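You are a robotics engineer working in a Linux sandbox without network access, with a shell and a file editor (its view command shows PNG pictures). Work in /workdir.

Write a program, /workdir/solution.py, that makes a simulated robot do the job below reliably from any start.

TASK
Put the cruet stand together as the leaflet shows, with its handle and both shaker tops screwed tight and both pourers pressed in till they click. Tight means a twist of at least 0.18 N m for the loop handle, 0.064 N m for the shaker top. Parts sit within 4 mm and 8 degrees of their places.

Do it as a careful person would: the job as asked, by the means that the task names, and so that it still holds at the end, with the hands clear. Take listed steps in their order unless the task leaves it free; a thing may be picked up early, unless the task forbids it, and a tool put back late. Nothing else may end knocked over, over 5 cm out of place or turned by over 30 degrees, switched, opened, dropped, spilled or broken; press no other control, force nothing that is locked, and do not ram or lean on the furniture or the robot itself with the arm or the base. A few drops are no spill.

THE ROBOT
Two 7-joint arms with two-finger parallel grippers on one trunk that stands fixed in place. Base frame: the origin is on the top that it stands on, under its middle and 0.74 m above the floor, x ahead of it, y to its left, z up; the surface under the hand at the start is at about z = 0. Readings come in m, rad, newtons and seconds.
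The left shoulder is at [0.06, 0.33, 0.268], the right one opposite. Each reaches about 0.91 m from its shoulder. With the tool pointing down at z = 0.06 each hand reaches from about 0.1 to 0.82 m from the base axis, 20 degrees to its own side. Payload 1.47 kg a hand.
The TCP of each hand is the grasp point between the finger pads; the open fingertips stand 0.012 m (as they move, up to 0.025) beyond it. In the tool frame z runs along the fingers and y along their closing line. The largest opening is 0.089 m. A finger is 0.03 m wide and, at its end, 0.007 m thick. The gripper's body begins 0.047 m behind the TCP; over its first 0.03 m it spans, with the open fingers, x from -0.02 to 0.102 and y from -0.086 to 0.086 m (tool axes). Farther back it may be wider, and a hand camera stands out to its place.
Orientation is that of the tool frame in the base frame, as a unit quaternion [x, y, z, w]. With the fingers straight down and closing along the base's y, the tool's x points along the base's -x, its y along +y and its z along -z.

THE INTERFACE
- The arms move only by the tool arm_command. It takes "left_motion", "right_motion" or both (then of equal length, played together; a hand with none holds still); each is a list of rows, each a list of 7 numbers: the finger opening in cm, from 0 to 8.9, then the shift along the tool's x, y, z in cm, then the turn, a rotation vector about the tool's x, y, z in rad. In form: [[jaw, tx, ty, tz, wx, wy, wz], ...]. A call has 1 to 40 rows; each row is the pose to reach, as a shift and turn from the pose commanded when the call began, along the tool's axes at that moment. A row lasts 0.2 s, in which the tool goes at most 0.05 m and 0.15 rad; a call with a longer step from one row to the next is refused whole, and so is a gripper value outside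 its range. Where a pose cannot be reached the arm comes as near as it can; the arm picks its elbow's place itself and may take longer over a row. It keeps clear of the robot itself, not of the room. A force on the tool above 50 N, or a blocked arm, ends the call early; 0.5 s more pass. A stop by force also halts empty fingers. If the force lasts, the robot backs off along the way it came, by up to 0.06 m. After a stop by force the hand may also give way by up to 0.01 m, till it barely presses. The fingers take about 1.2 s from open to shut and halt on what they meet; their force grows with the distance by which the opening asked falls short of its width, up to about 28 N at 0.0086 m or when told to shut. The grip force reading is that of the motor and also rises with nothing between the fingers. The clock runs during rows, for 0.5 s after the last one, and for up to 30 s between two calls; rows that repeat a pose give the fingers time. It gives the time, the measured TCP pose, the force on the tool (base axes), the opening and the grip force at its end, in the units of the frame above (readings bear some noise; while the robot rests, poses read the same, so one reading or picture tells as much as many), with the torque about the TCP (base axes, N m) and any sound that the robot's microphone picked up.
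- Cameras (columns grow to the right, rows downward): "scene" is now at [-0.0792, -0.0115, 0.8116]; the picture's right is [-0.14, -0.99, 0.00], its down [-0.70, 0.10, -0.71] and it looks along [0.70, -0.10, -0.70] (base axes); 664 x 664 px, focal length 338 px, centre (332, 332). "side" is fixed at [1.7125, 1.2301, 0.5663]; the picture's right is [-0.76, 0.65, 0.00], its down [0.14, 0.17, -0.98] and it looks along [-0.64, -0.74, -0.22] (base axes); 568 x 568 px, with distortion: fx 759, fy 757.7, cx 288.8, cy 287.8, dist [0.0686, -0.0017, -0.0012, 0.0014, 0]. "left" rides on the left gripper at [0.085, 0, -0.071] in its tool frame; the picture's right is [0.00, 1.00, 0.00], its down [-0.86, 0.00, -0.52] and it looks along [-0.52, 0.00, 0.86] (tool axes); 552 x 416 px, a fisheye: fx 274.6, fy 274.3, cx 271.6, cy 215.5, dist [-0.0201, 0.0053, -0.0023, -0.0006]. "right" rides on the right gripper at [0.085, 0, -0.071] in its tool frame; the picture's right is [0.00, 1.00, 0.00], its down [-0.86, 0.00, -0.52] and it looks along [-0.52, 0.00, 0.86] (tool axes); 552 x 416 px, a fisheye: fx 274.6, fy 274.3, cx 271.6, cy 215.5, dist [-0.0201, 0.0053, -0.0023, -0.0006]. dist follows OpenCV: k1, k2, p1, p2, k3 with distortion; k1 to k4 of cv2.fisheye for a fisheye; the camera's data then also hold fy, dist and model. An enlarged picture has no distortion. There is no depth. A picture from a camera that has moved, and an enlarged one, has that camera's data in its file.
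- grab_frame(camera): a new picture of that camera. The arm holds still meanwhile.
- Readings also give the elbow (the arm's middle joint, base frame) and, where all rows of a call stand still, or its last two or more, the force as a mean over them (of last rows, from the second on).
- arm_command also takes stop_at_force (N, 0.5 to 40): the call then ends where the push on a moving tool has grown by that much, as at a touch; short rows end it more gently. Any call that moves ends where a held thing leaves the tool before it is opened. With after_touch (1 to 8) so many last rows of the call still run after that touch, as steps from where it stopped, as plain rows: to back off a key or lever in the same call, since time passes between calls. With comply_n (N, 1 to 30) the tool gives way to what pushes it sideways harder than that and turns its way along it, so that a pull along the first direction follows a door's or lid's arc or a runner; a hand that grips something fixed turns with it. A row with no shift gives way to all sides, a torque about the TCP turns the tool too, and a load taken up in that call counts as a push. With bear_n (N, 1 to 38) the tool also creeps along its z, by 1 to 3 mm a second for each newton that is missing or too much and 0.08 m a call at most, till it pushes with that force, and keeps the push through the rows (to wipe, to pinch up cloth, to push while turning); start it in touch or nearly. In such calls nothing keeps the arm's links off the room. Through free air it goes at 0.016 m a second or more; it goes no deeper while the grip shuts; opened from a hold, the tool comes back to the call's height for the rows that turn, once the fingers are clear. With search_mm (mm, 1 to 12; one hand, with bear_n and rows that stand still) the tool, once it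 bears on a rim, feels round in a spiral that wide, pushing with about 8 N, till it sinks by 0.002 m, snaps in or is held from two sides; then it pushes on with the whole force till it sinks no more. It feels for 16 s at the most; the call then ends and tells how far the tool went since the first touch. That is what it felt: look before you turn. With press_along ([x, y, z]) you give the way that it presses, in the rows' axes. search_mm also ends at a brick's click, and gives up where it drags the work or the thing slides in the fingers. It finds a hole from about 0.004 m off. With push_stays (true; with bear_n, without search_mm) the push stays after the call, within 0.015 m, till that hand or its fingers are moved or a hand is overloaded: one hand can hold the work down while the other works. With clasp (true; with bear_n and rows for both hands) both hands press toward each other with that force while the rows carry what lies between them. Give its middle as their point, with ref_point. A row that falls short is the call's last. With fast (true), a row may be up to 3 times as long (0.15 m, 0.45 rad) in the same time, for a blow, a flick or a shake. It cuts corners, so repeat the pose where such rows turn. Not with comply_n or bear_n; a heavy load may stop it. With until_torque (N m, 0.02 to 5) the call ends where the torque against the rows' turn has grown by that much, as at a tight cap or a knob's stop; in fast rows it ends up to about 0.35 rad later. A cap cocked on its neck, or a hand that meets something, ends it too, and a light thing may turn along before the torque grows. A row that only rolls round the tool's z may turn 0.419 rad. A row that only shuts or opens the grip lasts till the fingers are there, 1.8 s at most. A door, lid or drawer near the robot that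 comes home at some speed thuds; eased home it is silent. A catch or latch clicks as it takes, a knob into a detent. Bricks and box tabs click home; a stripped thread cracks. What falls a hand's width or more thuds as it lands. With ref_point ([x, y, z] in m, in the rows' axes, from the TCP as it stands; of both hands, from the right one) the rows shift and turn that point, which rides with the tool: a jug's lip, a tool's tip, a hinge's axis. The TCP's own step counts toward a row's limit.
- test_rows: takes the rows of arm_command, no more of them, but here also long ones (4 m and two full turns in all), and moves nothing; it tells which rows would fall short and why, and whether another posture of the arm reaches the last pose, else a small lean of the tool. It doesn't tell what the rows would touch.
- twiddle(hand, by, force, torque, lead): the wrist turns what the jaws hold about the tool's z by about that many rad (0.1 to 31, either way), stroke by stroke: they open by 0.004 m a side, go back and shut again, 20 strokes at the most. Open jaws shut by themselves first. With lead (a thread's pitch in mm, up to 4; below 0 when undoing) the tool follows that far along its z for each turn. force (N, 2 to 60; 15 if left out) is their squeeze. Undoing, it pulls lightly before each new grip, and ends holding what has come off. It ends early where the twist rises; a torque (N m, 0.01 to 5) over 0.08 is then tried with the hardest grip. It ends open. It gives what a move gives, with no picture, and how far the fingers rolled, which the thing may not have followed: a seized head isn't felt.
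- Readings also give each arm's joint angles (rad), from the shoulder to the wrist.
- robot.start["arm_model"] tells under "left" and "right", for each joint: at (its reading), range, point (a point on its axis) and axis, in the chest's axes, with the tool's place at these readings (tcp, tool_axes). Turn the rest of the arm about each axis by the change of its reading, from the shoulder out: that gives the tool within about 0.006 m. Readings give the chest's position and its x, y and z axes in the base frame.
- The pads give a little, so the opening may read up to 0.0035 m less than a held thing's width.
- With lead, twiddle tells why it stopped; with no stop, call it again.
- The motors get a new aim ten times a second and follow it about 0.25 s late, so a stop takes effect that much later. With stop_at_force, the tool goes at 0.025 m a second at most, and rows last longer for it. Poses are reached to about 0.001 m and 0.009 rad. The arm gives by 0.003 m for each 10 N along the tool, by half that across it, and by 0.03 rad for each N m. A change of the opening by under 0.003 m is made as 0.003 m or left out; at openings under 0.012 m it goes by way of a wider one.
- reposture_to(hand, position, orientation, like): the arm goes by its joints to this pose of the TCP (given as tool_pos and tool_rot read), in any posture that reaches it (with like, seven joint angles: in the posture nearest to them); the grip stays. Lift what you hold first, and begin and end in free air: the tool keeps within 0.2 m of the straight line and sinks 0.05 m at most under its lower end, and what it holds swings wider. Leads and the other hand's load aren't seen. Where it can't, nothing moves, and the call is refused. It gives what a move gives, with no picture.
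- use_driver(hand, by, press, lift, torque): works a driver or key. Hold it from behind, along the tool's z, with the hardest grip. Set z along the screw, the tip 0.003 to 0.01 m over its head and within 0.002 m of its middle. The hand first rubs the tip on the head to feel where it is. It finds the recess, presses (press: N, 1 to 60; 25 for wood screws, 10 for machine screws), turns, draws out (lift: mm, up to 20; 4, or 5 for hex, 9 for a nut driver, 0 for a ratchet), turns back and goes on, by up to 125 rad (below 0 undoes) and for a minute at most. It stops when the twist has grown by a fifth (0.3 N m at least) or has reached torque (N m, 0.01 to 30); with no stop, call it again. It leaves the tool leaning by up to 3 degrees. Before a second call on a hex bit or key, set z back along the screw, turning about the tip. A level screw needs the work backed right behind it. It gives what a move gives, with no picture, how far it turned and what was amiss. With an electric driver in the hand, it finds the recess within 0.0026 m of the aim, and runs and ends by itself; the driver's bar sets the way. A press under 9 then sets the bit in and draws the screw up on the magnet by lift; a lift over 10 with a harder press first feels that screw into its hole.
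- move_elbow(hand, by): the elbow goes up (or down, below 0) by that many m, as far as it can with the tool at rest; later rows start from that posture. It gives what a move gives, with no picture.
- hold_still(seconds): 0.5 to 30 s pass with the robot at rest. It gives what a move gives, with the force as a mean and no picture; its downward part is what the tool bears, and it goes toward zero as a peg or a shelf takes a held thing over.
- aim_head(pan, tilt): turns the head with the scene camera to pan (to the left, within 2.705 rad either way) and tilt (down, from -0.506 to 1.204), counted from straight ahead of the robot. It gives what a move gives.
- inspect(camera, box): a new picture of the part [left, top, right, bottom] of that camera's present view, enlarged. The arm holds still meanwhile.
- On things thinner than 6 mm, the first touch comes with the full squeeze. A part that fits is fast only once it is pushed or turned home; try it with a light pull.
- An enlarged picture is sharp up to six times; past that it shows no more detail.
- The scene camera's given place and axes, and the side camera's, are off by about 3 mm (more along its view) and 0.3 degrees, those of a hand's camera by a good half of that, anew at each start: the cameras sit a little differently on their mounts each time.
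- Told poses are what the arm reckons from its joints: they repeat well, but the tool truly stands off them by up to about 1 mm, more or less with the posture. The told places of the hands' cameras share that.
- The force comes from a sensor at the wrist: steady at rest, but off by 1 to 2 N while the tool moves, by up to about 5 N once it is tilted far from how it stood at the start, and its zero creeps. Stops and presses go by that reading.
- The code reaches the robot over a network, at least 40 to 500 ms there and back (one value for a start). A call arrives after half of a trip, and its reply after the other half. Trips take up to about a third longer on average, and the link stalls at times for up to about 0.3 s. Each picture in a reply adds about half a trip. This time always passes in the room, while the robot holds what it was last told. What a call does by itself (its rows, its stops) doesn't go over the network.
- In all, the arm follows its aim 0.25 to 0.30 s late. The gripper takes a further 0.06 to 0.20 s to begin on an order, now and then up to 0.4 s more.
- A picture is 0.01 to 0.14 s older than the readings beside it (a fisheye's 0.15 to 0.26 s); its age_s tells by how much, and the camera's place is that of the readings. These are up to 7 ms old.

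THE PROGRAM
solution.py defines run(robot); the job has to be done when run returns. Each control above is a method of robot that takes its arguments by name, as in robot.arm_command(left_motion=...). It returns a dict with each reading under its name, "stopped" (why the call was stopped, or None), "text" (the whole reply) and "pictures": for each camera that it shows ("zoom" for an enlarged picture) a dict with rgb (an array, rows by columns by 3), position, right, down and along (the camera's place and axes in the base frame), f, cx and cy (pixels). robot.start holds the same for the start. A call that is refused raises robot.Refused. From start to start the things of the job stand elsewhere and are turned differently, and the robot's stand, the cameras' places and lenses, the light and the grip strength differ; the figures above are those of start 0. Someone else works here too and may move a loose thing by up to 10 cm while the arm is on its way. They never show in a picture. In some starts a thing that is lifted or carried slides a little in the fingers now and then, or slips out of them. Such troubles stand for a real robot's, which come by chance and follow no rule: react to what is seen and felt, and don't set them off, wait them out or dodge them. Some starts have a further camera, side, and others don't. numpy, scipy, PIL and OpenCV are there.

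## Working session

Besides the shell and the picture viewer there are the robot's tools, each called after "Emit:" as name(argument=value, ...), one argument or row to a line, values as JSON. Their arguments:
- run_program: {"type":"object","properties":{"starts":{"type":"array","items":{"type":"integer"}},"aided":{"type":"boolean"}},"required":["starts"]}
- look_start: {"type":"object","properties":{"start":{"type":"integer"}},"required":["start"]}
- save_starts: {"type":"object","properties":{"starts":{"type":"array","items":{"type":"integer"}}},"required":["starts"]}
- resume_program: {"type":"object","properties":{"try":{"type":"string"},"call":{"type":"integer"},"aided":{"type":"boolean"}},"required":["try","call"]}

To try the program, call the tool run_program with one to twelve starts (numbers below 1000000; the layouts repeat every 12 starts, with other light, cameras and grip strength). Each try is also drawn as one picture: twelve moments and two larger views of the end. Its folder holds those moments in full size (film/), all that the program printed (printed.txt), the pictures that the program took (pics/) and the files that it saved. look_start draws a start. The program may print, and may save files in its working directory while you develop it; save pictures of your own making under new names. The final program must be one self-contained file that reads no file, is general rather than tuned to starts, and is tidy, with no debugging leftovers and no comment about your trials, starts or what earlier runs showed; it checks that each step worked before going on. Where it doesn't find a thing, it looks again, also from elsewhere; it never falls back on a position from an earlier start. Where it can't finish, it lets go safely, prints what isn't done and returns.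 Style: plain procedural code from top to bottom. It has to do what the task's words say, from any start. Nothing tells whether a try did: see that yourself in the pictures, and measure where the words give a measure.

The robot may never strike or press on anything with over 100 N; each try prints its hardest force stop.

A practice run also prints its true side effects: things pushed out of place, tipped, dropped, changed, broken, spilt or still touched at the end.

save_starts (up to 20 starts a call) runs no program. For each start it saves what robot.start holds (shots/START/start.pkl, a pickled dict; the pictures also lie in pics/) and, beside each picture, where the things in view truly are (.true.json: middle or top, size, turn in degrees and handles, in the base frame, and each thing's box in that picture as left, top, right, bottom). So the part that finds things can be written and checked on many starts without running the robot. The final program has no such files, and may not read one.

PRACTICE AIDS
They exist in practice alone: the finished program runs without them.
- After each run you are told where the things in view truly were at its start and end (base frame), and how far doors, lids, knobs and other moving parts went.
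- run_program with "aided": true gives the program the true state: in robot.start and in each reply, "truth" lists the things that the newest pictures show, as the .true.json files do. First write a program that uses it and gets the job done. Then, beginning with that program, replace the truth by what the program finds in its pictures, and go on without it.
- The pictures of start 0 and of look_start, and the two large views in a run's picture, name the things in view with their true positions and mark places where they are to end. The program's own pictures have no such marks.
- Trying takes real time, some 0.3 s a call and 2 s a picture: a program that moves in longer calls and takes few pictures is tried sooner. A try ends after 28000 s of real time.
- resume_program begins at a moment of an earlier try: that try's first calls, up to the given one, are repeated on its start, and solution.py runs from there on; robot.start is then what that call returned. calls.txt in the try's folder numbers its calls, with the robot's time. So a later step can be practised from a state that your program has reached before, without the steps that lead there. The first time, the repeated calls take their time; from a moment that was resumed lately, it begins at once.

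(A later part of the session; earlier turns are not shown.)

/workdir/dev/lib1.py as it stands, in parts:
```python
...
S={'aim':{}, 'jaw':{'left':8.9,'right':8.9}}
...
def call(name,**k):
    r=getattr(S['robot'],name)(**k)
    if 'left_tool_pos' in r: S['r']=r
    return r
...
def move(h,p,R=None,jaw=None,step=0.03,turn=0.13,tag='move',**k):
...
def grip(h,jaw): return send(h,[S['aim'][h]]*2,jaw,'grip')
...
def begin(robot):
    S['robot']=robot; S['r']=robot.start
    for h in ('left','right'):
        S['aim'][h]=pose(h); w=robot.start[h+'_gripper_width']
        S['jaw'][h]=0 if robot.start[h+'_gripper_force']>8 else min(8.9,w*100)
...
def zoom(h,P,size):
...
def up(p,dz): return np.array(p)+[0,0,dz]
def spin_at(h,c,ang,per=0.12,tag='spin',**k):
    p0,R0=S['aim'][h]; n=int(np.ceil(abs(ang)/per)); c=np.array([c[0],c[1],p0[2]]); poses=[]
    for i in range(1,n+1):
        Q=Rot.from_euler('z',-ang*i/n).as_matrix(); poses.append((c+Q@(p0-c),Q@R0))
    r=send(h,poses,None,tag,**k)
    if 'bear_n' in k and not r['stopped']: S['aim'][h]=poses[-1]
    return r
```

Emit:
resume_program(
  try="013_start3",
  call=178,
  aided=true,
)

```text
start 3: the program ran to its end; ended at 436 s after 72 calls; force stops 0; side effects: cruet dish is still touched; cruet rings is still touched; picture: runs/014_start3/film.png
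truly, at the start (base frame, m): cruet stand dish middle [0.522, -0.132, 0.044], turned 4.0 degrees; ring carrier middle [0.448, -0.5, 0.038], turned 91.0 degrees; oil cruet middle [0.601, -0.443, 0.059], turned 91.0 degrees; vinegar cruet middle [0.447, 0.105, 0.059], turned 90.0 degrees; salt shaker middle [0.547, 0.105, 0.035], turned 90.0 degrees; pepper shaker middle [0.602, -0.523, 0.035], turned 91.0 degrees; toothpick holder middle [0.637, 0.1, 0.038], turned 90.0 degrees; loop handle middle [0.543, -0.599, 0.052], turned 91.0 degrees; pourer middle [0.543, 0.19, 0.016], turned -87.0 degrees; pourer middle [0.451, 0.175, 0.016], turned 150.0 degrees; shaker top middle [0.599, 0.204, 0.013], turned -80.0 degrees; shaker top middle [0.484, 0.338, 0.009], turned -84.0 degrees; cruet leaflet middle [0.227, -0.126, 0.133], turned 88.0 degrees; right cruet tray middle [0.547, 0.175, 0.008], turned 90.0 degrees
truly, at the end (base frame, m): cruet stand dish middle [0.489, -0.094, 0.044], turned 7.0 degrees; ring carrier middle [0.488, -0.086, 0.04], turned -173.0 degrees; oil cruet middle [0.601, -0.443, 0.059], turned 91.0 degrees; vinegar cruet middle [0.447, 0.105, 0.059], turned 90.0 degrees; salt shaker middle [0.531, -0.062, 0.036], turned 32.0 degrees; pepper shaker middle [0.602, -0.523, 0.035], turned 91.0 degrees; toothpick holder middle [0.482, -0.044, 0.042], turned 79.0 degrees; loop handle middle [0.489, -0.094, 0.122], turned 148.0 degrees; pourer middle [0.541, 0.189, 0.016], turned -175.0 degrees; pourer middle [0.45, 0.173, 0.016], turned -127.0 degrees; shaker top middle [0.531, -0.062, 0.069], turned -6.0 degrees; shaker top middle [0.484, 0.338, 0.009], turned -84.0 degrees; right cruet tray middle [0.547, 0.175, 0.008], turned 90.0 degrees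; left cruet tray middle [0.502, -0.519, 0.01], turned 91.0 degrees; cruet leaflet middle [0.227, -0.126, 0.133], turned 88.0 degrees
, 30.4, -0.1] F[2.1, -3.8, 9.7] T[-0.13, 0.43, -0.51] w0.0399 g11.3 
401.4 grip l p[542.1, -56.4, 34.4] a[99.0, 30.4, -0.1] F[1.2, -3.5, 10.6] T[-0.02, 0.41, -0.44] w0.0399 g27.2 
404.2 spin l p[542.2, -57.7, 34.2] a[30.0, 29.9, 0.1] F[-1.0, -4.5, 11.2] T[0.02, 0.21, -0.12] w0.0388 g24.7 
   T [('cruet sta', [0.489, -0.089, 0.044], 1.0, 0), ('salt shak', [0.534, -0.062, 0.036], 26.0, 0), ('shaker to', [0.534, -0.062, 0.069], -12.0, 0)]
406.4 grip l p[542.3, -57.5, 34.1] a[30.2, 29.8, 0.1] F[0.3, -0.4, 1.0] T[0.11, -0.02, -0.05] w0.0405 g0.1 
407.5 move l p[542.2, -57.3, 34.0] a[29.9, 30.1, 0.1] F[-4.0, -1.5, 13.4] T[0.12, 0.07, -0.04] w0.0405 g0.7 
410.4 spin l p[542.6, -54.9, 34.2] a[99.1, 30.1, 0.2] F[2.3, -3.0, 10.6] T[0.3, 0.4, -0.39] w0.0399 g12.6 
411.6 grip l p[542.6, -54.9, 34.2] a[99.2, 30.0, 0.1] F[0.5, -1.4, 11.2] T[0.05, 0.39, -0.44] w0.0396 g27.3 
414.5 spin l p[543.8, -56.5, 34.4] a[30.5, 29.9, 0.1] F[0.2, -2.8, 11.8] T[0.2, 0.3, 0.33] w0.0396 g26.3 
   T [('cruet sta', [0.487, -0.097, 0.044], 8.0, 0), ('salt shak', [0.529, -0.065, 0.036], 33.0, 0), ('shaker to', [0.529, -0.065, 0.069], -5.0, 0)]
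416.7 grip l p[543.7, -56.6, 34.4] a[30.7, 29.9, 0.2] F[-0.3, -1.1, 1.2] T[0.06, 0.01, 0.03] w0.0396 g0.8 
417.8 move l p[543.5, -56.6, 34.2] a[30.1, 30.0, 0.1] F[-0.3, -3.9, 11.1] T[0.08, 0.1, 0.11] w0.0399 g1.8 
421.5 spin l p[542.0, -54.4, 32.6] a[99.6, 30.1, 0.5] F[0.7, -2.9, 8.2] T[0.13, 0.09, -0.18] w0.05 g1.2 
422.7 grip l p[543.7, -52.8, 34.1] a[99.8, 30.3, 0.0] F[0.0, -0.8, 10.3] T[0.08, 0.14, 0.15] w0.0399 g27.9 
425.6 spin l p[546.3, -51.9, 34.6] a[31.1, 29.9, 0.1] F[0.3, 1.8, 11.3] T[0.17, 0.01, 0.51] w0.0396 g28.1 
   T [('cruet sta', [0.49, -0.092, 0.044], 7.0, 0), ('salt shak', [0.531, -0.06, 0.036], 33.0, 0), ('shaker to', [0.531, -0.06, 0.069], -6.0, 0)]
427.8 grip l p[546.5, -51.8, 34.7] a[31.1, 29.9, 0.2] F[-0.8, -0.8, 1.5] T[0.09, -0.01, -0.01] w0.0396 g0.3 
428.9 move l p[546.2, -52.5, 34.2] a[30.3, 29.5, -0.1] F[0.6, 2.2, 12.1] T[0.16, 0.04, 0.03] w0.0399 g2.0 
431.8 spin l p[543.0, -51.0, 34.4] a[98.9, 30.1, 0.1] F[-0.5, 2.3, 11.7] T[0.17, 0.35, -0.57] w0.0393 g13.5 
433.0 grip l p[542.9, -51.0, 34.5] a[99.3, 29.9, 0.1] F[-1.8, 1.5, 10.6] T[0.11, -0.13, -0.12] w0.0393 g27.2 
435.9 spin l p[546.2, -53.8, 34.6] a[30.6, 29.7, 0.2] F[1.6, -1.6, 11.3] T[0.06, 0.07, 0.05] w0.0396 g27.5 
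   T [('cruet sta', [0.489, -0.094, 0.044], 7.0, 0), ('salt shak', [0.531, -0.062, 0.036], 32.0, 0), ('shaker to', [0.531, -0.062, 0.069], -6.0, 0)]
```

```bash
cd /workdir; head -50 runs/014_start3/printed.txt | cut -c1-260
```

```text
311.4 grip l p[544.7, -57.3, 93.0] a[29.8, 30.1, 0.5] F[-0.1, -0.4, 0.6] T[0.08, -0.05, -0.03] w0.0396 g0.0 
312.5 move l p[542.5, -55.7, 88.4] a[29.7, 29.7, 0.0] F[0.3, -0.9, 0.6] T[0.14, 0.0, -0.07] w0.0396 g0.0 
315.5 spin l p[540.0, -54.6, 87.7] a[100.1, 29.9, -0.1] F[-0.3, -0.8, 0.3] T[0.12, 0.0, 0.02] w0.0396 g0.1 
317.0 grip l p[540.6, -54.0, 88.3] a[100.1, 29.9, -0.1] F[0.4, -0.8, 0.8] T[0.09, 0.08, -0.03] w0.032 g27.9 
319.9 spin l p[545.4, -56.6, 87.5] a[30.0, 29.6, 0.5] F[2.1, -0.5, 12.3] T[0.09, 0.04, -0.02] w0.0316 g28.2 
   T [('cruet sta', [0.498, -0.089, 0.044], 5.0, 0), ('salt shak', [0.542, -0.059, 0.037], 169.0, 1), ('shaker to', [0.542, -0.059, 0.069], 130.0, 1)]
321.7 grip l p[545.4, -56.5, 87.6] a[29.9, 29.6, 0.5] F[0.4, -0.4, 0.3] T[0.05, 0.04, -0.05] w0.0399 g0.0 
322.8 move l p[542.1, -55.3, 78.7] a[29.9, 29.7, -0.3] F[0.7, -0.9, 0.2] T[0.13, 0.06, -0.08] w0.0399 g0.1 
325.8 spin l p[540.2, -54.1, 78.4] a[99.8, 30.0, -0.0] F[0.7, -0.5, 0.6] T[0.12, 0.11, -0.05] w0.0399 g0.0 
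327.4 grip l p[540.4, -54.1, 78.6] a[99.8, 30.0, -0.0] F[1.0, -0.2, 1.1] T[0.08, 0.09, -0.03] w0.032 g28.5 
330.3 spin l p[545.6, -56.6, 77.9] a[30.2, 29.8, 0.5] F[3.3, -1.7, 11.0] T[0.13, -0.06, -0.02] w0.032 g28.1 
   T [('cruet sta', [0.498, -0.089, 0.044], 5.0, 0), ('salt shak', [0.541, -0.059, 0.037], 100.0, 0), ('shaker to', [0.541, -0.059, 0.069], 62.0, 0)]
332.3 grip l p[545.5, -56.6, 77.9] a[30.1, 29.8, 0.5] F[0.4, -0.7, 1.0] T[0.14, -0.02, -0.06] w0.0396 g0.1 
333.4 move l p[542.2, -55.0, 69.4] a[30.1, 29.9, -0.1] F[0.2, -0.8, 0.5] T[0.12, -0.01, -0.07] w0.0396 g0.0 
336.2 spin l p[540.5, -53.2, 69.6] a[100.0, 29.5, -0.0] F[0.3, 0.0, 1.0] T[0.1, 0.05, -0.02] w0.0396 g0.1 
337.9 grip l p[540.3, -54.2, 70.4] a[99.9, 29.8, -0.1] F[0.0, -0.8, 3.0] T[0.19, 0.08, -0.02] w0.032 g28.2 
340.9 spin l p[545.5, -55.8, 70.4] a[30.2, 29.9, 0.2] F[2.4, -1.9, 10.9] T[0.11, -0.04, 0.0] w0.032 g27.4 
   T [('cruet sta', [0.498, -0.089, 0.044], 5.0, 0), ('salt shak', [0.541, -0.059, 0.037], 31.0, 0), ('shaker to', [0.541, -0.058, 0.069], -8.0, 0)]
342.7 grip l p[545.4, -55.7, 70.4] a[30.1, 29.9, 0.4] F[0.2, -0.6, 0.3] T[0.11, 0.0, -0.05] w0.0399 g0.1 
343.8 move l p[544.1, -56.5, 65.1] a[30.2, 29.8, 0.1] F[2.8, -2.7, 2.3] T[0.02, -0.08, -0.03] w0.0405 g1.9 
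346.6 spin l p[540.4, -53.4, 62.8] a[99.8, 30.0, -0.0] F[1.0, -1.1, 0.7] T[0.14, 0.03, -0.01] w0.0399 g0.3 
348.3 grip l p[540.7, -53.2, 62.6] a[99.8, 29.8, 0.1] F[1.6, -0.2, 0.5] T[0.12, 0.0, 0.0] w0.0393 g27.5 
351.1 spin l p[541.8, -56.6, 57.7] a[31.0, 30.4, -1.2] F[-3.9, 1.0, 12.9] T[0.64, 0.58, 0.52] w0.0396 g28.1 
   T [('cruet sta', [0.489, -0.059, 0.044], -25.0, 0), ('salt shak', [0.542, -0.055, 0.037], 1.0, 0), ('shaker to', [0.542, -0.055, 0.069], -37.0, 0)]
353.4 grip l p[541.5, -56.9, 57.7] a[31.1, 30.4, -1.1] F[0.0, -0.5, 0.8] T[0.1, -0.03, -0.03] w0.0399 g0.0 
354.4 move l p[541.8, -57.5, 57.8] a[30.6, 30.4, -1.1] F[-0.6, -3.1, 10.5] T[0.6, 0.64, 0.3] w0.0408 g2.5 
357.3 spin l p[541.5, -51.2, 56.4] a[98.4, 29.7, -1.2] F[1.0, 3.9, 9.9] T[-0.1, 1.06, -0.97] w0.0396 g13.4 
358.5 grip l p[541.4, -51.1, 56.4] a[98.5, 29.7, -1.1] F[0.3, 3.8, 9.9] T[-0.03, 0.82, -0.88] w0.0396 g27.2 
361.4 spin l p[545.9, -56.3, 48.2] a[31.2, 30.0, 0.3] F[2.5, -2.6, 10.6] T[0.14, 0.18, 0.53] w0.0393 g25.4 
   T [('cruet sta', [0.494, -0.088, 0.044], 2.0, 0), ('salt shak', [0.538, -0.06, 0.037], 28.0, 0), ('shaker to', [0.538, -0.06, 0.069], -10.0, 0)]
363.6 grip l p[545.8, -56.4, 48.5] a[31.1, 29.8, 0.1] F[0.7, -0.2, 0.4] T[0.05, 0.05, -0.04] w0.0396 g0.1 
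364.7 move l p[544.3, -56.1, 43.9] a[30.2, 29.8, 0.1] F[4.0, -4.5, 3.1] T[0.0, -0.07, 0.05] w0.0405 g2.9 
367.5 spin l p[539.6, -53.4, 39.9] a[100.1, 29.8, -0.2] F[-1.2, -0.6, -1.2] T[0.17, 0.08, -0.1] w0.0399 g1.0 
369.0 grip l p[539.6, -53.4, 39.9] a[100.0, 29.8, -0.1] F[-2.2, -1.0, 1.2] T[0.14, 0.07, -0.04] w0.0399 g28.3 
371.9 spin l p[546.6, -55.3, 34.5] a[30.3, 29.7, 0.1] F[0.4, -0.4, 13.7] T[0.4, 0.33, -0.14] w0.0388 g27.7 
   T [('cruet sta', [0.492, -0.087, 0.044], 1.0, 0), ('salt shak', [0.537, -0.06, 0.036], 27.0, 0), ('shaker to', [0.537, -0.06, 0.069], -11.0, 0)]
374.5 grip l p[546.8, -55.2, 34.5] a[30.4, 29.5, 0.3] F[0.1, -0.3, 0.7] T[0.08, -0.03, -0.02] w0.0399 g0.1 
375.5 move l p[546.3, -54.8, 34.1] a[30.1, 29.5, 0.4] F[1.8, 0.1, 12.1] T[0.22, -0.01, -0.04] w0.0408 g1.6 
378.4 spin l p[544.0, -55.0, 34.4] a[99.4, 30.0, 0.2] F[1.0, -1.2, 13.4] T[0.13, 0.48, -0.38] w0.0388 g10.0 
379.9 grip l p[544.0, -55.0, 34.4] a[99.4, 30.2, 0.2] F[1.8, -1.9, 13.0] T[0.17, 0.38, -0.31] w0.0388 g26.9 
382.7 spin l p[545.2, -55.7, 34.6] a[30.6, 29.8, 0.0] F[2.2, -2.5, 13.3] T[0.4, 0.55, 0.15] w0.0388 g27.2 
   T [('cruet sta', [0.484, -0.06, 0.044], -30.0, 0), ('salt shak', [0.536, -0.06, 0.036], -4.0, 0), ('shaker to', [0.536, -0.06, 0.069], -42.0, 0)]
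384.9 grip l p[545.1, -55.6, 34.5] a[30.3, 29.8, -0.0] F[0.0, -0.7, 0.8] T[0.1, 0.0, -0.04] w0.0393 g0.0 
386.0 move l p[544.5, -55.6, 34.3] a[30.0, 29.6, 0.2] F[0.2, -1.1, 11.7] T[0.23, 0.07, -0.03] w0.0399 g1.5 
389.4 spin l p[541.3, -53.7, 34.7] a[97.8, 30.8, -0.7] F[-3.3, 3.4, 14.7] T[-0.22, 0.64, -1.01] w0.0399 g13.0 
390.7 grip l p[541.3, -53.7, 34.7] a[97.8, 30.8, -0.7] F[-1.7, 2.3, 13.7] T[-0.38, 0.75, -1.11] w0.0399 g27.2 
393.6 spin l p[543.5, -54.0, 34.2] a[30.8, 30.0, 0.1] F[-5.9, 4.1, 14.4] T[0.16, -0.04, 0.38] w0.0388 g24.4 
   T [('cruet sta', [0.484, -0.058, 0.044], -28.0, 0), ('salt shak', [0.536, -0.057, 0.036], -3.0, 0), ('shaker to', [0.536, -0.057, 0.069], -41.0, 0)]
396.2 grip l p[544.0, -53.6, 34.2] a[30.6, 29.9, 0.1] F[0.8, 0.0, 1.0] T[0.08, 0.03, -0.06] w0.0399 g0.2 
397.2 move l p[543.8, -54.2, 34.0] a[30.3, 29.8, 0.1] F[-1.0, 0.9, 12.3] T[0.28, 0.12, 0.01] w0.0408 g1.8 
```

```bash
cd /workdir; cat dev/lib1.py > solution.py; cat >> solution.py <<'EOF'
def tr():
    r=call('grab_frame',camera='scene'); 
    T=[t for t in r['truth'] if abs(t['centre'][1]+0.07)<0.03 and t['name'][:4] in('salt','shak','crue') and t['centre'][0]>0.4]
    print('   T',[(t['name'][:4],t['centre'],t['yaw'],t['tilt']) for t in T], 'rel',(T[-1]['yaw']-T[-2]['yaw'])%360)
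def run(robot):
    begin(robot); h='left'; c=[0.542,-0.058]; th=np.radians(30)
    p0,R0=S['aim'][h]
    for k in range(9):
        d=0.010 if k<6 else 0.018
        p,R=S['aim'][h]; move(h,up(p,-d))
        spin_at(h,c,np.radians(35)); tr()
        spin_at(h,c,np.radians(35)); tr()
        p,R=S['aim'][h]; move(h,up(p,d))
        grip(h,4.0)
        spin_at(h,c,-np.radians(70)); grip(h,0)
EOF
```

```text
(no output)
```

Emit:
resume_program(
  try="013_start3",
  call=174,
  aided=true,
)

```text
start 3: the program ran to its end; ended at 414 s after 81 calls; force stops 0; side effects: cruet top0 is still touched; picture: runs/015_start3/film.png
truly, at the start (base frame, m): cruet stand dish middle [0.522, -0.132, 0.044], turned 4.0 degrees; ring carrier middle [0.448, -0.5, 0.038], turned 91.0 degrees; oil cruet middle [0.601, -0.443, 0.059], turned 91.0 degrees; vinegar cruet middle [0.447, 0.105, 0.059], turned 90.0 degrees; salt shaker middle [0.547, 0.105, 0.035], turned 90.0 degrees; pepper shaker middle [0.602, -0.523, 0.035], turned 91.0 degrees; toothpick holder middle [0.637, 0.1, 0.038], turned 90.0 degrees; loop handle middle [0.543, -0.599, 0.052], turned 91.0 degrees; pourer middle [0.543, 0.19, 0.016], turned -87.0 degrees; pourer middle [0.451, 0.175, 0.016], turned 150.0 degrees; shaker top middle [0.599, 0.204, 0.013], turned -80.0 degrees; shaker top middle [0.484, 0.338, 0.009], turned -84.0 degrees; cruet leaflet middle [0.227, -0.126, 0.133], turned 88.0 degrees; right cruet tray middle [0.547, 0.175, 0.008], turned 90.0 degrees
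truly, at the end (base frame, m): cruet stand dish middle [0.499, -0.088, 0.044], turned 6.0 degrees; ring carrier middle [0.498, -0.081, 0.04], turned -174.0 degrees; oil cruet middle [0.601, -0.443, 0.059], turned 91.0 degrees; vinegar cruet middle [0.447, 0.105, 0.059], turned 90.0 degrees; salt shaker middle [0.541, -0.057, 0.037], turned 150.0 degrees; pepper shaker middle [0.602, -0.523, 0.035], turned 91.0 degrees; toothpick holder middle [0.493, -0.036, 0.04], turned 96.0 degrees; loop handle middle [0.499, -0.088, 0.122], turned 146.0 degrees; pourer middle [0.541, 0.189, 0.016], turned -175.0 degrees; pourer middle [0.45, 0.173, 0.016], turned -127.0 degrees; shaker top middle [0.541, -0.057, 0.066], turned 17.0 degrees; shaker top middle [0.484, 0.338, 0.009], turned -84.0 degrees; right cruet tray middle [0.547, 0.175, 0.008], turned 90.0 degrees; cruet leaflet middle [0.227, -0.126, 0.133], turned 88.0 degrees; left cruet tray middle [0.502, -0.519, 0.01], turned 91.0 degrees
8, 93.5] a[29.6, 29.7, -0.1] F[0.9, -1.0, 0.7] T[0.12, 0.03, -0.08] w0.0316 g27.8 
385.5 grip l p[543.2, -55.8, 93.5] a[29.6, 29.7, -0.1] F[0.7, -0.7, 0.6] T[0.11, 0.05, -0.07] w0.0405 g0.1 
388.4 spin l p[540.2, -54.7, 93.7] a[99.8, 30.1, 0.0] F[0.4, -0.1, 0.7] T[0.07, 0.07, -0.02] w0.0405 g0.2 
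389.9 grip l p[540.1, -54.8, 93.8] a[99.8, 30.1, 0.0] F[0.8, -0.3, 0.9] T[0.08, 0.09, -0.03] w0.032 g28.2 
390.9 move l p[541.8, -56.8, 87.4] a[99.6, 30.6, 0.2] F[-3.8, 1.9, 16.7] T[0.11, 0.29, -0.05] w0.0313 g27.5 
392.8 spin l p[542.8, -56.7, 86.9] a[64.9, 30.3, 0.4] F[-4.8, 1.5, 16.8] T[0.12, 0.29, -0.02] w0.0313 g27.8 
   T [('crue', [0.498, -0.088, 0.044], 6.0, 0), ('salt', [0.543, -0.057, 0.036], 153.0, 0), ('shak', [0.543, -0.057, 0.066], 121.0, 0)] rel 328.0
394.8 spin l p[543.8, -57.0, 86.7] a[30.0, 30.0, 0.3] F[-4.7, 2.5, 17.5] T[0.19, 0.23, -0.03] w0.0313 g27.3 
   T [('crue', [0.498, -0.088, 0.044], 6.0, 0), ('salt', [0.544, -0.057, 0.036], 152.0, 0), ('shak', [0.544, -0.057, 0.066], 86.0, 0)] rel 294.0
396.0 move l p[542.3, -56.2, 93.3] a[30.0, 29.9, 0.0] F[-0.7, -1.2, 0.4] T[0.07, -0.06, -0.03] w0.0313 g28.0 
397.3 grip l p[543.3, -56.6, 93.9] a[30.0, 29.9, 0.0] F[0.0, -0.1, 0.8] T[0.05, -0.06, -0.01] w0.0405 g0.2 
400.1 spin l p[540.5, -55.2, 94.3] a[99.7, 30.1, 0.3] F[0.2, -0.1, 0.5] T[0.05, 0.05, -0.02] w0.0405 g0.1 
401.8 grip l p[540.5, -55.2, 94.3] a[99.8, 30.1, 0.4] F[0.7, -0.2, 1.2] T[0.08, 0.08, -0.03] w0.0316 g28.0 
402.9 move l p[543.1, -56.3, 93.5] a[99.7, 30.8, 0.8] F[-7.0, 4.8, 25.7] T[0.22, 0.29, -0.04] w0.032 g27.7 
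404.7 spin l p[544.7, -56.3, 92.8] a[64.8, 30.1, 0.7] F[-7.2, 5.6, 25.7] T[0.19, 0.39, -0.05] w0.032 g28.0 
   T [('crue', [0.498, -0.088, 0.044], 6.0, 0), ('salt', [0.544, -0.058, 0.037], 150.0, 1), ('shak', [0.544, -0.058, 0.066], 52.0, 1)] rel 262.0
406.7 spin l p[545.8, -57.2, 92.4] a[30.0, 29.7, 0.7] F[-5.7, 5.9, 26.4] T[0.21, 0.18, -0.04] w0.032 g27.8 
   T [('crue', [0.499, -0.088, 0.044], 6.0, 0), ('salt', [0.544, -0.058, 0.037], 150.0, 1), ('shak', [0.544, -0.058, 0.065], 18.0, 1)] rel 228.0
408.0 move l p[543.4, -56.3, 93.0] a[30.0, 29.7, 0.2] F[2.1, -1.7, 0.6] T[-0.02, -0.13, -0.02] w0.032 g27.6 
409.2 grip l p[543.4, -56.3, 93.8] a[30.0, 29.7, 0.2] F[0.4, -0.6, 0.7] T[0.12, 0.0, -0.05] w0.0399 g0.0 
412.1 spin l p[540.5, -55.1, 93.6] a[99.8, 30.0, -0.0] F[0.2, -0.5, 1.0] T[0.15, 0.05, 0.0] w0.0399 g0.1 
413.5 grip l p[540.5, -55.2, 93.6] a[99.8, 30.0, -0.0] F[0.5, -0.6, 1.2] T[0.15, 0.09, -0.02] w0.0316 g27.7
```

```bash
cd /workdir; cat runs/015_start3/printed.txt | cut -c1-220
```

```text
306.8 move l p[542.2, -56.5, 93.6] a[100.0, 30.3, 0.2] F[-2.4, 2.2, 13.8] T[0.05, 0.26, -0.08] w0.0316 g27.9 
308.6 spin l p[544.3, -56.1, 93.1] a[65.0, 30.1, 0.7] F[-2.5, 2.0, 13.6] T[0.17, 0.17, -0.04] w0.0316 g27.9 
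   T [('crue', [0.498, -0.089, 0.044], 5.0, 0), ('salt', [0.543, -0.058, 0.037], 174.0, 1), ('shak', [0.543, -0.058, 0.07], -124.0, 1)] rel 62.0
310.6 spin l p[545.6, -57.1, 92.7] a[29.9, 29.8, 0.5] F[-1.4, 0.9, 13.3] T[0.16, 0.05, -0.05] w0.0316 g27.7 
   T [('crue', [0.498, -0.089, 0.044], 5.0, 0), ('salt', [0.543, -0.058, 0.037], 173.0, 0), ('shak', [0.544, -0.058, 0.07], -159.0, 1)] rel 28.0
311.9 move l p[543.7, -56.8, 93.1] a[29.9, 29.8, 0.3] F[2.0, -2.8, 0.5] T[0.03, -0.1, -0.07] w0.0316 g27.6 
313.1 grip l p[543.9, -55.8, 94.2] a[29.9, 29.8, 0.3] F[0.6, -1.2, 0.5] T[0.19, 0.05, -0.1] w0.0396 g0.0 
316.0 spin l p[540.8, -55.0, 94.6] a[100.0, 29.8, 0.4] F[0.3, -0.7, 0.4] T[0.12, 0.06, 0.0] w0.0396 g0.0 
317.5 grip l p[540.7, -55.1, 94.6] a[100.0, 29.8, 0.4] F[0.5, -0.8, 0.4] T[0.11, 0.11, -0.02] w0.032 g27.7 
318.5 move l p[542.1, -56.7, 94.4] a[99.9, 30.2, 0.5] F[-2.7, 1.4, 13.9] T[0.14, 0.26, -0.06] w0.032 g28.0 
320.4 spin l p[543.7, -56.0, 93.9] a[65.0, 29.9, 0.8] F[-2.1, 1.3, 14.5] T[0.16, 0.13, -0.05] w0.032 g27.9 
   T [('crue', [0.498, -0.089, 0.044], 5.0, 0), ('salt', [0.543, -0.058, 0.037], 171.0, 1), ('shak', [0.543, -0.058, 0.07], 165.0, 1)] rel 354.0
322.6 spin l p[545.4, -57.0, 93.1] a[29.9, 29.5, 0.5] F[-1.9, 1.6, 13.8] T[0.22, 0.12, -0.07] w0.032 g28.2 
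   T [('crue', [0.498, -0.089, 0.044], 5.0, 0), ('salt', [0.543, -0.058, 0.036], 170.0, 0), ('shak', [0.543, -0.058, 0.069], 130.0, 0)] rel 320.0
323.8 move l p[543.9, -56.3, 93.7] a[30.0, 29.5, 0.5] F[1.8, -2.9, 0.1] T[-0.01, -0.12, -0.05] w0.032 g27.9 
325.1 grip l p[543.7, -55.9, 94.0] a[30.0, 30.0, 0.1] F[0.1, -0.5, 0.5] T[0.09, -0.01, -0.05] w0.0399 g0.2 
327.9 spin l p[540.8, -54.8, 94.5] a[99.8, 30.0, -0.0] F[0.6, -0.6, 0.2] T[0.1, 0.1, -0.04] w0.0399 g0.0 
329.6 grip l p[540.6, -55.1, 94.5] a[99.8, 30.0, -0.0] F[0.9, -0.5, 0.2] T[0.06, 0.15, -0.07] w0.0316 g27.8 
330.7 move l p[542.0, -56.7, 94.5] a[99.7, 30.4, 0.1] F[-3.7, 0.9, 14.4] T[0.17, 0.28, -0.04] w0.0316 g27.9 
332.5 spin l p[544.3, -56.2, 93.9] a[64.7, 30.1, 0.4] F[-2.3, 0.7, 14.6] T[0.18, 0.2, -0.09] w0.0316 g27.8 
   T [('crue', [0.498, -0.089, 0.044], 5.0, 0), ('salt', [0.543, -0.058, 0.037], 167.0, 1), ('shak', [0.543, -0.059, 0.069], 95.0, 1)] rel 288.0
334.6 spin l p[545.8, -56.8, 93.3] a[30.0, 29.8, 0.6] F[-1.8, 1.1, 13.4] T[0.2, 0.11, -0.07] w0.0316 g27.8 
   T [('crue', [0.498, -0.089, 0.044], 5.0, 0), ('salt', [0.543, -0.058, 0.036], 166.0, 0), ('shak', [0.544, -0.058, 0.069], 60.0, 0)] rel 254.0
335.8 move l p[543.8, -56.5, 93.9] a[30.0, 29.8, 0.6] F[2.1, -2.7, 0.3] T[-0.03, -0.12, -0.05] w0.0316 g28.4 
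337.3 grip l p[543.0, -56.2, 94.0] a[30.0, 29.5, 0.0] F[0.6, -0.2, 0.6] T[0.06, 0.03, -0.04] w0.0405 g0.1 
340.1 spin l p[540.4, -54.4, 94.0] a[99.9, 30.1, 0.4] F[0.4, -0.4, 0.2] T[0.09, 0.06, -0.04] w0.0405 g0.0 
341.8 grip l p[540.7, -55.3, 94.6] a[99.8, 30.1, 0.1] F[0.3, -0.2, 0.6] T[0.09, 0.12, -0.04] w0.0316 g28.3 
342.8 move l p[542.5, -57.0, 94.5] a[99.8, 30.6, 0.4] F[-2.4, 1.0, 14.4] T[0.15, 0.28, -0.06] w0.0316 g27.7 
344.7 spin l p[544.4, -56.2, 93.6] a[65.1, 30.0, 0.5] F[-1.9, 1.8, 14.7] T[0.07, 0.07, -0.03] w0.0316 g28.1 
   T [('crue', [0.498, -0.089, 0.044], 5.0, 0), ('salt', [0.543, -0.059, 0.037], 163.0, 1), ('shak', [0.543, -0.059, 0.069], 27.0, 1)] rel 224.0
346.7 spin l p[545.3, -57.2, 92.9] a[29.9, 29.5, 0.5] F[-1.9, 1.2, 13.6] T[0.11, 0.1, -0.04] w0.0316 g28.0 
   T [('crue', [0.498, -0.089, 0.044], 5.0, 0), ('salt', [0.543, -0.059, 0.037], 163.0, 1), ('shak', [0.543, -0.059, 0.068], -8.0, 1)] rel 189.0
348.0 move l p[543.9, -56.4, 93.4] a[30.0, 29.4, 0.5] F[2.2, -2.3, 0.8] T[-0.08, -0.13, -0.02] w0.0316 g27.8 
349.4 grip l p[543.1, -56.1, 93.9] a[29.9, 29.8, 0.2] F[0.7, -0.6, 0.2] T[0.09, 0.07, -0.07] w0.0396 g0.1 
352.4 spin l p[540.4, -54.8, 94.0] a[99.9, 30.0, 0.1] F[0.3, -0.6, 0.6] T[0.14, 0.07, -0.02] w0.0396 g0.0 
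354.1 grip l p[540.3, -54.9, 94.0] a[99.8, 30.1, 0.0] F[0.6, -0.9, 0.8] T[0.16, 0.08, -0.02] w0.032 g28.0 
355.2 move l p[541.8, -56.1, 93.7] a[99.8, 30.6, 0.3] F[-2.7, 1.6, 13.5] T[0.11, 0.22, -0.04] w0.032 g28.1 
357.0 spin l p[544.0, -55.8, 93.1] a[64.9, 29.9, 0.5] F[-1.6, 1.5, 13.5] T[0.11, 0.14, -0.06] w0.032 g28.1 
   T [('crue', [0.498, -0.089, 0.044], 5.0, 0), ('salt', [0.543, -0.058, 0.037], 160.0, 1), ('shak', [0.543, -0.059, 0.068], -43.0, 1)] rel 157.0
359.1 spin l p[545.5, -56.9, 92.4] a[30.3, 29.8, 0.6] F[-1.1, 1.3, 13.6] T[0.19, 0.05, -0.05] w0.032 g27.4 
   T [('crue', [0.498, -0.089, 0.044], 5.0, 0), ('salt', [0.543, -0.059, 0.036], 159.0, 0), ('shak', [0.543, -0.059, 0.067], -77.0, 0)] rel 124.0
360.3 move l p[543.7, -56.4, 92.8] a[29.7, 29.4, 0.4] F[2.5, -2.3, 0.6] T[-0.04, -0.1, -0.03] w0.032 g28.2 
361.7 grip l p[543.4, -56.3, 94.1] a[29.7, 29.7, 0.0] F[0.4, -0.5, 0.6] T[0.1, 0.0, -0.05] w0.0399 g0.0 
364.6 spin l p[540.7, -54.6, 94.0] a[99.9, 30.1, 0.4] F[0.5, 0.0, 0.5] T[0.05, 0.07, -0.05] w0.0399 g0.1 
366.1 grip l p[540.5, -54.8, 94.1] a[99.7, 30.1, 0.3] F[0.3, 0.1, 0.9] T[0.04, 0.05, -0.02] w0.032 g28.1 
367.1 move l p[542.4, -56.3, 93.6] a[99.7, 30.5, 0.5] F[-2.1, 1.8, 13.2] T[0.11, 0.14, -0.02] w0.032 g27.8 
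369.0 spin l p[544.2, -55.7, 92.9] a[65.2, 30.0, 0.5] F[-1.3, 1.3, 13.1] T[0.12, 0.04, -0.03] w0.032 g28.0 
   T [('crue', [0.498, -0.089, 0.044], 5.0, 0), ('salt', [0.543, -0.058, 0.036], 156.0, 0), ('shak', [0.543, -0.058, 0.067], -114.0, 0)] rel 90.0
371.1 spin l p[545.8, -56.7, 92.3] a[29.7, 29.5, 0.6] F[-0.2, 0.4, 11.6] T[0.13, 0.05, -0.05] w0.032 g27.7 
   T [('crue', [0.498, -0.089, 0.044], 5.0, 0), ('salt', [0.543, -0.058, 0.036], 156.0, 0), ('shak', [0.543, -0.058, 0.067], -149.0, 0)] rel 55.0
372.3 move l p[544.0, -56.6, 92.9] a[29.8, 29.5, 0.3] F[1.8, -1.4, 0.8] T[0.0, -0.2, -0.01] w0.032 g27.9 
373.6 grip l p[543.0, -55.5, 93.6] a[29.7, 29.9, -0.0] F[0.4, -1.0, 0.2] T[0.14, 0.03, -0.08] w0.0405 g0.1 
376.6 spin l p[540.7, -54.7, 94.5] a[99.7, 30.0, 0.0] F[0.4, -0.5, 0.5] T[0.12, 0.08, -0.04] w0.0405 g0.0 
378.1 grip l p[540.7, -54.9, 94.8] a[99.7, 30.0, 0.1] F[0.7, -0.3, 1.1] T[0.09, 0.05, -0.02] w0.032 g27.9 
379.1 move l p[543.3, -57.1, 89.9] a[99.5, 30.7, 0.5] F[-2.9, 2.1, 18.5] T[0.12, 0.14, -0.03] w0.032 g27.9 
381.0 spin l p[544.1, -56.7, 86.5] a[64.7, 30.2, 0.4] F[-2.7, 1.1, 16.0] T[0.08, 0.19, -0.04] w0.0316 g27.7 
   T [('crue', [0.498, -0.089, 0.044], 5.0, 0), ('salt', [0.543, -0.059, 0.036], 155.0, 0), ('shak', [0.543, -0.059, 0.067], -178.0, 0)] rel 27.0
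383.0 spin l p[545.1, -57.9, 86.1] a[30.1, 29.5, 0.5] F[-1.4, 0.6, 14.4] T[0.06, 0.2, -0.03] w0.0316 g28.3 
   T [('crue', [0.498, -0.089, 0.044], 5.0, 0), ('salt', [0.543, -0.059, 0.036], 155.0, 0), ('shak', [0.543, -0.059, 0.066], 148.0, 0)] rel 353.0
384.3 move l p[543.1, -55.8, 93.5] a[29.6, 29.7, -0.1] F[0.9, -1.0, 0.7] T[0.12, 0.03, -0.08] w0.0316 g27.8 
385.5 grip l p[543.2, -55.8, 93.5] a[29.6, 29.7, -0.1] F[0.7, -0.7, 0.6] T[0.11, 0.05, -0.07] w0.0405 g0.1 
388.4 spin l p[540.2, -54.7, 93.7] a[99.8, 30.1, 0.0] F[0.4, -0.1, 0.7] T[0.07, 0.07, -0.02] w0.0405 g0.2 
389.9 grip l p[540.1, -54.8, 93.8] a[99.8, 30.1, 0.0] F[0.8, -0.3, 0.9] T[0.08, 0.09, -0.03] w0.032 g28.2 
390.9 move l p[541.8, -56.8, 87.4] a[99.6, 30.6, 0.2] F[-3.8, 1.9, 16.7] T[0.11, 0.29, -0.05] w0.0313 g27.5 
392.8 spin l p[542.8, -56.7, 86.9] a[64.9, 30.3, 0.4] F[-4.8, 1.5, 16.8] T[0.12, 0.29, -0.02] w0.0313 g27.8 
   T [('crue', [0.498, -0.088, 0.044], 6.0, 0), ('salt', [0.543, -0.057, 0.036], 153.0, 0), ('shak', [0.543, -0.057, 0.066], 121.0, 0)] rel 328.0
394.8 spin l p[543.8, -57.0, 86.7] a[30.0, 30.0, 0.3] F[-4.7, 2.5, 17.5] T[0.19, 0.23, -0.03] w0.0313 g27.3 
   T [('crue', [0.498, -0.088, 0.044], 6.0, 0), ('salt', [0.544, -0.057, 0.036], 152.0, 0), ('shak', [0.544, -0.057, 0.066], 86.0, 0)] rel 294.0
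396.0 move l p[542.3, -56.2, 93.3] a[30.0, 29.9, 0.0] F[-0.7, -1.2, 0.4] T[0.07, -0.06, -0.03] w0.0313 g28.0 
397.3 grip l p[543.3, -56.6, 93.9] a[30.0, 29.9, 0.0] F[0.0, -0.1, 0.8] T[0.05, -0.06, -0.01] w0.0405 g0.2 
400.1 spin l p[540.5, -55.2, 94.3] a[99.7, 30.1, 0.3] F[0.2, -0.1, 0.5] T[0.05, 0.05, -0.02] w0.0405 g0.1 
401.8 grip l p[540.5, -55.2, 94.3] a[99.8, 30.1, 0.4] F[0.7, -0.2, 1.2] T[0.08, 0.08, -0.03] w0.0316 g28.0 
402.9 move l p[543.1, -56.3, 93.5] a[99.7, 30.8, 0.8] F[-7.0, 4.8, 25.7] T[0.22, 0.29, -0.04] w0.032 g27.7 
404.7 spin l p[544.7, -56.3, 92.8] a[64.8, 30.1, 0.7] F[-7.2, 5.6, 25.7] T[0.19, 0.39, -0.05] w0.032 g28.0 
   T [('crue', [0.498, -0.088, 0.044], 6.0, 0), ('salt', [0.544, -0.058, 0.037], 150.0, 1), ('shak', [0.544, -0.058, 0.066], 52.0, 1)] rel 262.0
406.7 spin l p[545.8, -57.2, 92.4] a[30.0, 29.7, 0.7] F[-5.7, 5.9, 26.4] T[0.21, 0.18, -0.04] w0.032 g27.8 
   T [('crue', [0.499, -0.088, 0.044], 6.0, 0), ('salt', [0.544, -0.058, 0.037], 150.0, 1), ('shak', [0.544, -0.058, 0.065], 18.0, 1)] rel 228.0
408.0 move l p[543.4, -56.3, 93.0] a[30.0, 29.7, 0.2] F[2.1, -1.7, 0.6] T[-0.02, -0.13, -0.02] w0.032 g27.6 
409.2 grip l p[543.4, -56.3, 93.8] a[30.0, 29.7, 0.2] F[0.4, -0.6, 0.7] T[0.12, 0.0, -0.05] w0.0399 g0.0 
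412.1 spin l p[540.5, -55.1, 93.6] a[99.8, 30.0, -0.0] F[0.2, -0.5, 1.0] T[0.15, 0.05, 0.0] w0.0399 g0.1 
413.5 grip l p[540.5, -55.2, 93.6] a[99.8, 30.0, -0.0] F[0.5, -0.6, 1.2] T[0.15, 0.09, -0.02] w0.0316 g27.7 
```

```bash
cd /workdir; tail -3 runs/015_start3/calls.txt; cat dev/lib1.py > solution.py; cat >> solution.py <<'EOF'
def tr():
    r=call('grab_frame',camera='scene'); 
    T=[t for t in r['truth'] if abs(t['centre'][1]+0.07)<0.03 and t['name'][:4] in('salt','shak','crue') and t['centre'][0]>0.4]
    print('   T',[(t['name'][:4],t['centre'],t['yaw'],t['tilt']) for t in T], 'rel',(T[-1]['yaw']-T[-2]['yaw'])%360)
def run(robot):
    begin(robot); h='left'; c=[0.542,-0.058]; th=np.radians(30)
    for k in range(4):
        d=0.010
        p,R=S['aim'][h]; move(h,up(p,-d))
        for j in range(4):
            spin_at(h,c,np.radians(17.5)); tr()
        p,R=S['aim'][h]; move(h,up(p,d))
        grip(h,4.0)
        spin_at(h,c,-np.radians(70)); grip(h,0)
    zoom('left',[0.542,-0.058,0.06],0.05)
EOF
```

```text
253 409.2 s arm_command
254 412.1 s arm_command
255 413.5 s arm_command
```

Emit:
resume_program(
  try="015_start3",
  call=255,
  aided=true,
)

```text
start 3: the program ran to its end; ended at 469 s after 53 calls; force stops 0; side effects: cruet top0 is still touched; picture: runs/016_start3/film.png
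truly, at the start (base frame, m): cruet stand dish middle [0.522, -0.132, 0.044], turned 4.0 degrees; ring carrier middle [0.448, -0.5, 0.038], turned 91.0 degrees; oil cruet middle [0.601, -0.443, 0.059], turned 91.0 degrees; vinegar cruet middle [0.447, 0.105, 0.059], turned 90.0 degrees; salt shaker middle [0.547, 0.105, 0.035], turned 90.0 degrees; pepper shaker middle [0.602, -0.523, 0.035], turned 91.0 degrees; toothpick holder middle [0.637, 0.1, 0.038], turned 90.0 degrees; loop handle middle [0.543, -0.599, 0.052], turned 91.0 degrees; pourer middle [0.543, 0.19, 0.016], turned -87.0 degrees; pourer middle [0.451, 0.175, 0.016], turned 150.0 degrees; shaker top middle [0.599, 0.204, 0.013], turned -80.0 degrees; shaker top middle [0.484, 0.338, 0.009], turned -84.0 degrees; cruet leaflet middle [0.227, -0.126, 0.133], turned 88.0 degrees; right cruet tray middle [0.547, 0.175, 0.008], turned 90.0 degrees
truly, at the end (base frame, m): cruet stand dish middle [0.498, -0.088, 0.044], turned 5.0 degrees; ring carrier middle [0.497, -0.081, 0.04], turned -174.0 degrees; oil cruet middle [0.601, -0.443, 0.059], turned 91.0 degrees; vinegar cruet middle [0.447, 0.105, 0.059], turned 90.0 degrees; salt shaker middle [0.541, -0.057, 0.037], turned -86.0 degrees; pepper shaker middle [0.602, -0.523, 0.035], turned 91.0 degrees; toothpick holder middle [0.493, -0.036, 0.04], turned 96.0 degrees; loop handle middle [0.498, -0.088, 0.122], turned 146.0 degrees; pourer middle [0.541, 0.189, 0.016], turned -175.0 degrees; pourer middle [0.45, 0.173, 0.016], turned -127.0 degrees; shaker top middle [0.541, -0.057, 0.065], turned 104.0 degrees; shaker top middle [0.484, 0.338, 0.009], turned -84.0 degrees; right cruet tray middle [0.547, 0.175, 0.008], turned 90.0 degrees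; cruet leaflet middle [0.227, -0.126, 0.133], turned 88.0 degrees; left cruet tray middle [0.502, -0.519, 0.01], turned 91.0 degrees
.8 spin l p[545.1, -56.4, 93.6] a[47.6, 29.7, 0.7] F[0.8, -0.5, 13.0] T[0.04, 0.01, 0.05] w0.0316 g27.7 
   T [('crue', [0.499, -0.088, 0.044], 5.0, 0), ('salt', [0.544, -0.058, 0.036], 2.0, 0), ('shak', [0.544, -0.058, 0.065], -169.0, 0)] rel 189.0
448.3 spin l p[545.4, -56.8, 93.4] a[30.2, 29.6, 0.8] F[2.2, 0.0, 12.8] T[0.08, -0.01, 0.0] w0.0316 g27.5 
   T [('crue', [0.499, -0.088, 0.044], 5.0, 0), ('salt', [0.544, -0.058, 0.036], -15.0, 0), ('shak', [0.543, -0.058, 0.065], 174.0, 0)] rel 189.0
449.5 move l p[543.2, -55.8, 93.6] a[30.1, 29.7, 0.4] F[3.5, -2.4, 0.5] T[-0.03, -0.2, -0.02] w0.0316 g27.6 
450.8 grip l p[542.5, -55.0, 93.7] a[29.9, 29.8, -0.2] F[0.5, -0.7, 0.4] T[0.11, 0.02, -0.07] w0.0405 g0.0 
453.6 spin l p[539.5, -54.2, 94.8] a[100.1, 30.0, -0.1] F[0.3, 0.2, 0.4] T[0.01, 0.05, -0.03] w0.0405 g0.1 
455.3 grip l p[539.7, -54.3, 94.9] a[100.0, 30.0, 0.2] F[2.2, -0.2, 1.1] T[0.12, -0.03, -0.03] w0.0316 g28.2 
456.3 move l p[540.9, -56.4, 95.0] a[99.7, 30.2, -0.0] F[-2.7, 2.7, 16.5] T[0.06, 0.5, -0.13] w0.0316 g28.0 
457.6 spin l p[542.3, -55.8, 94.3] a[82.8, 30.4, 0.3] F[-1.9, 1.0, 15.1] T[0.26, 0.3, 0.08] w0.0316 g28.1 
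   T [('crue', [0.498, -0.088, 0.044], 6.0, 0), ('salt', [0.542, -0.059, 0.036], -33.0, 0), ('shak', [0.542, -0.059, 0.065], 156.0, 0)] rel 189.0
459.1 spin l p[543.3, -56.2, 94.2] a[64.9, 30.1, 0.5] F[-0.9, 1.7, 15.1] T[0.19, 0.16, -0.08] w0.0316 g28.1 
   T [('crue', [0.498, -0.088, 0.044], 5.0, 0), ('salt', [0.543, -0.059, 0.036], -50.0, 0), ('shak', [0.543, -0.059, 0.065], 139.0, 0)] rel 189.0
460.6 spin l p[543.9, -56.9, 94.0] a[47.5, 29.7, 0.5] F[-1.0, 1.2, 14.2] T[0.08, 0.18, 0.04] w0.0316 g27.4 
   T [('crue', [0.498, -0.088, 0.044], 5.0, 0), ('salt', [0.542, -0.059, 0.036], -68.0, 0), ('shak', [0.542, -0.059, 0.065], 122.0, 0)] rel 190.0
462.0 spin l p[544.6, -57.5, 94.1] a[29.9, 29.8, 0.3] F[-0.7, 0.3, 14.5] T[0.06, 0.05, 0.01] w0.0316 g28.2 
   T [('crue', [0.498, -0.088, 0.044], 5.0, 0), ('salt', [0.542, -0.059, 0.036], -85.0, 0), ('shak', [0.542, -0.059, 0.065], 104.0, 0)] rel 189.0
463.2 move l p[543.3, -56.3, 94.3] a[29.9, 29.7, -0.0] F[2.9, -2.1, 0.5] T[-0.04, -0.19, -0.02] w0.0316 g28.1 
464.7 grip l p[542.7, -54.9, 94.4] a[29.9, 29.7, -0.0] F[0.4, -0.3, 0.2] T[0.05, 0.02, -0.05] w0.0405 g0.1 
467.6 spin l p[539.8, -54.3, 94.5] a[100.0, 30.0, -0.1] F[0.5, -0.4, 0.7] T[0.11, 0.09, -0.05] w0.0405 g0.0 
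469.0 grip l p[540.1, -54.4, 95.0] a[100.1, 30.0, 0.1] F[2.7, -0.5, 1.5] T[0.14, 0.03, -0.05] w0.0316 g27.8
```

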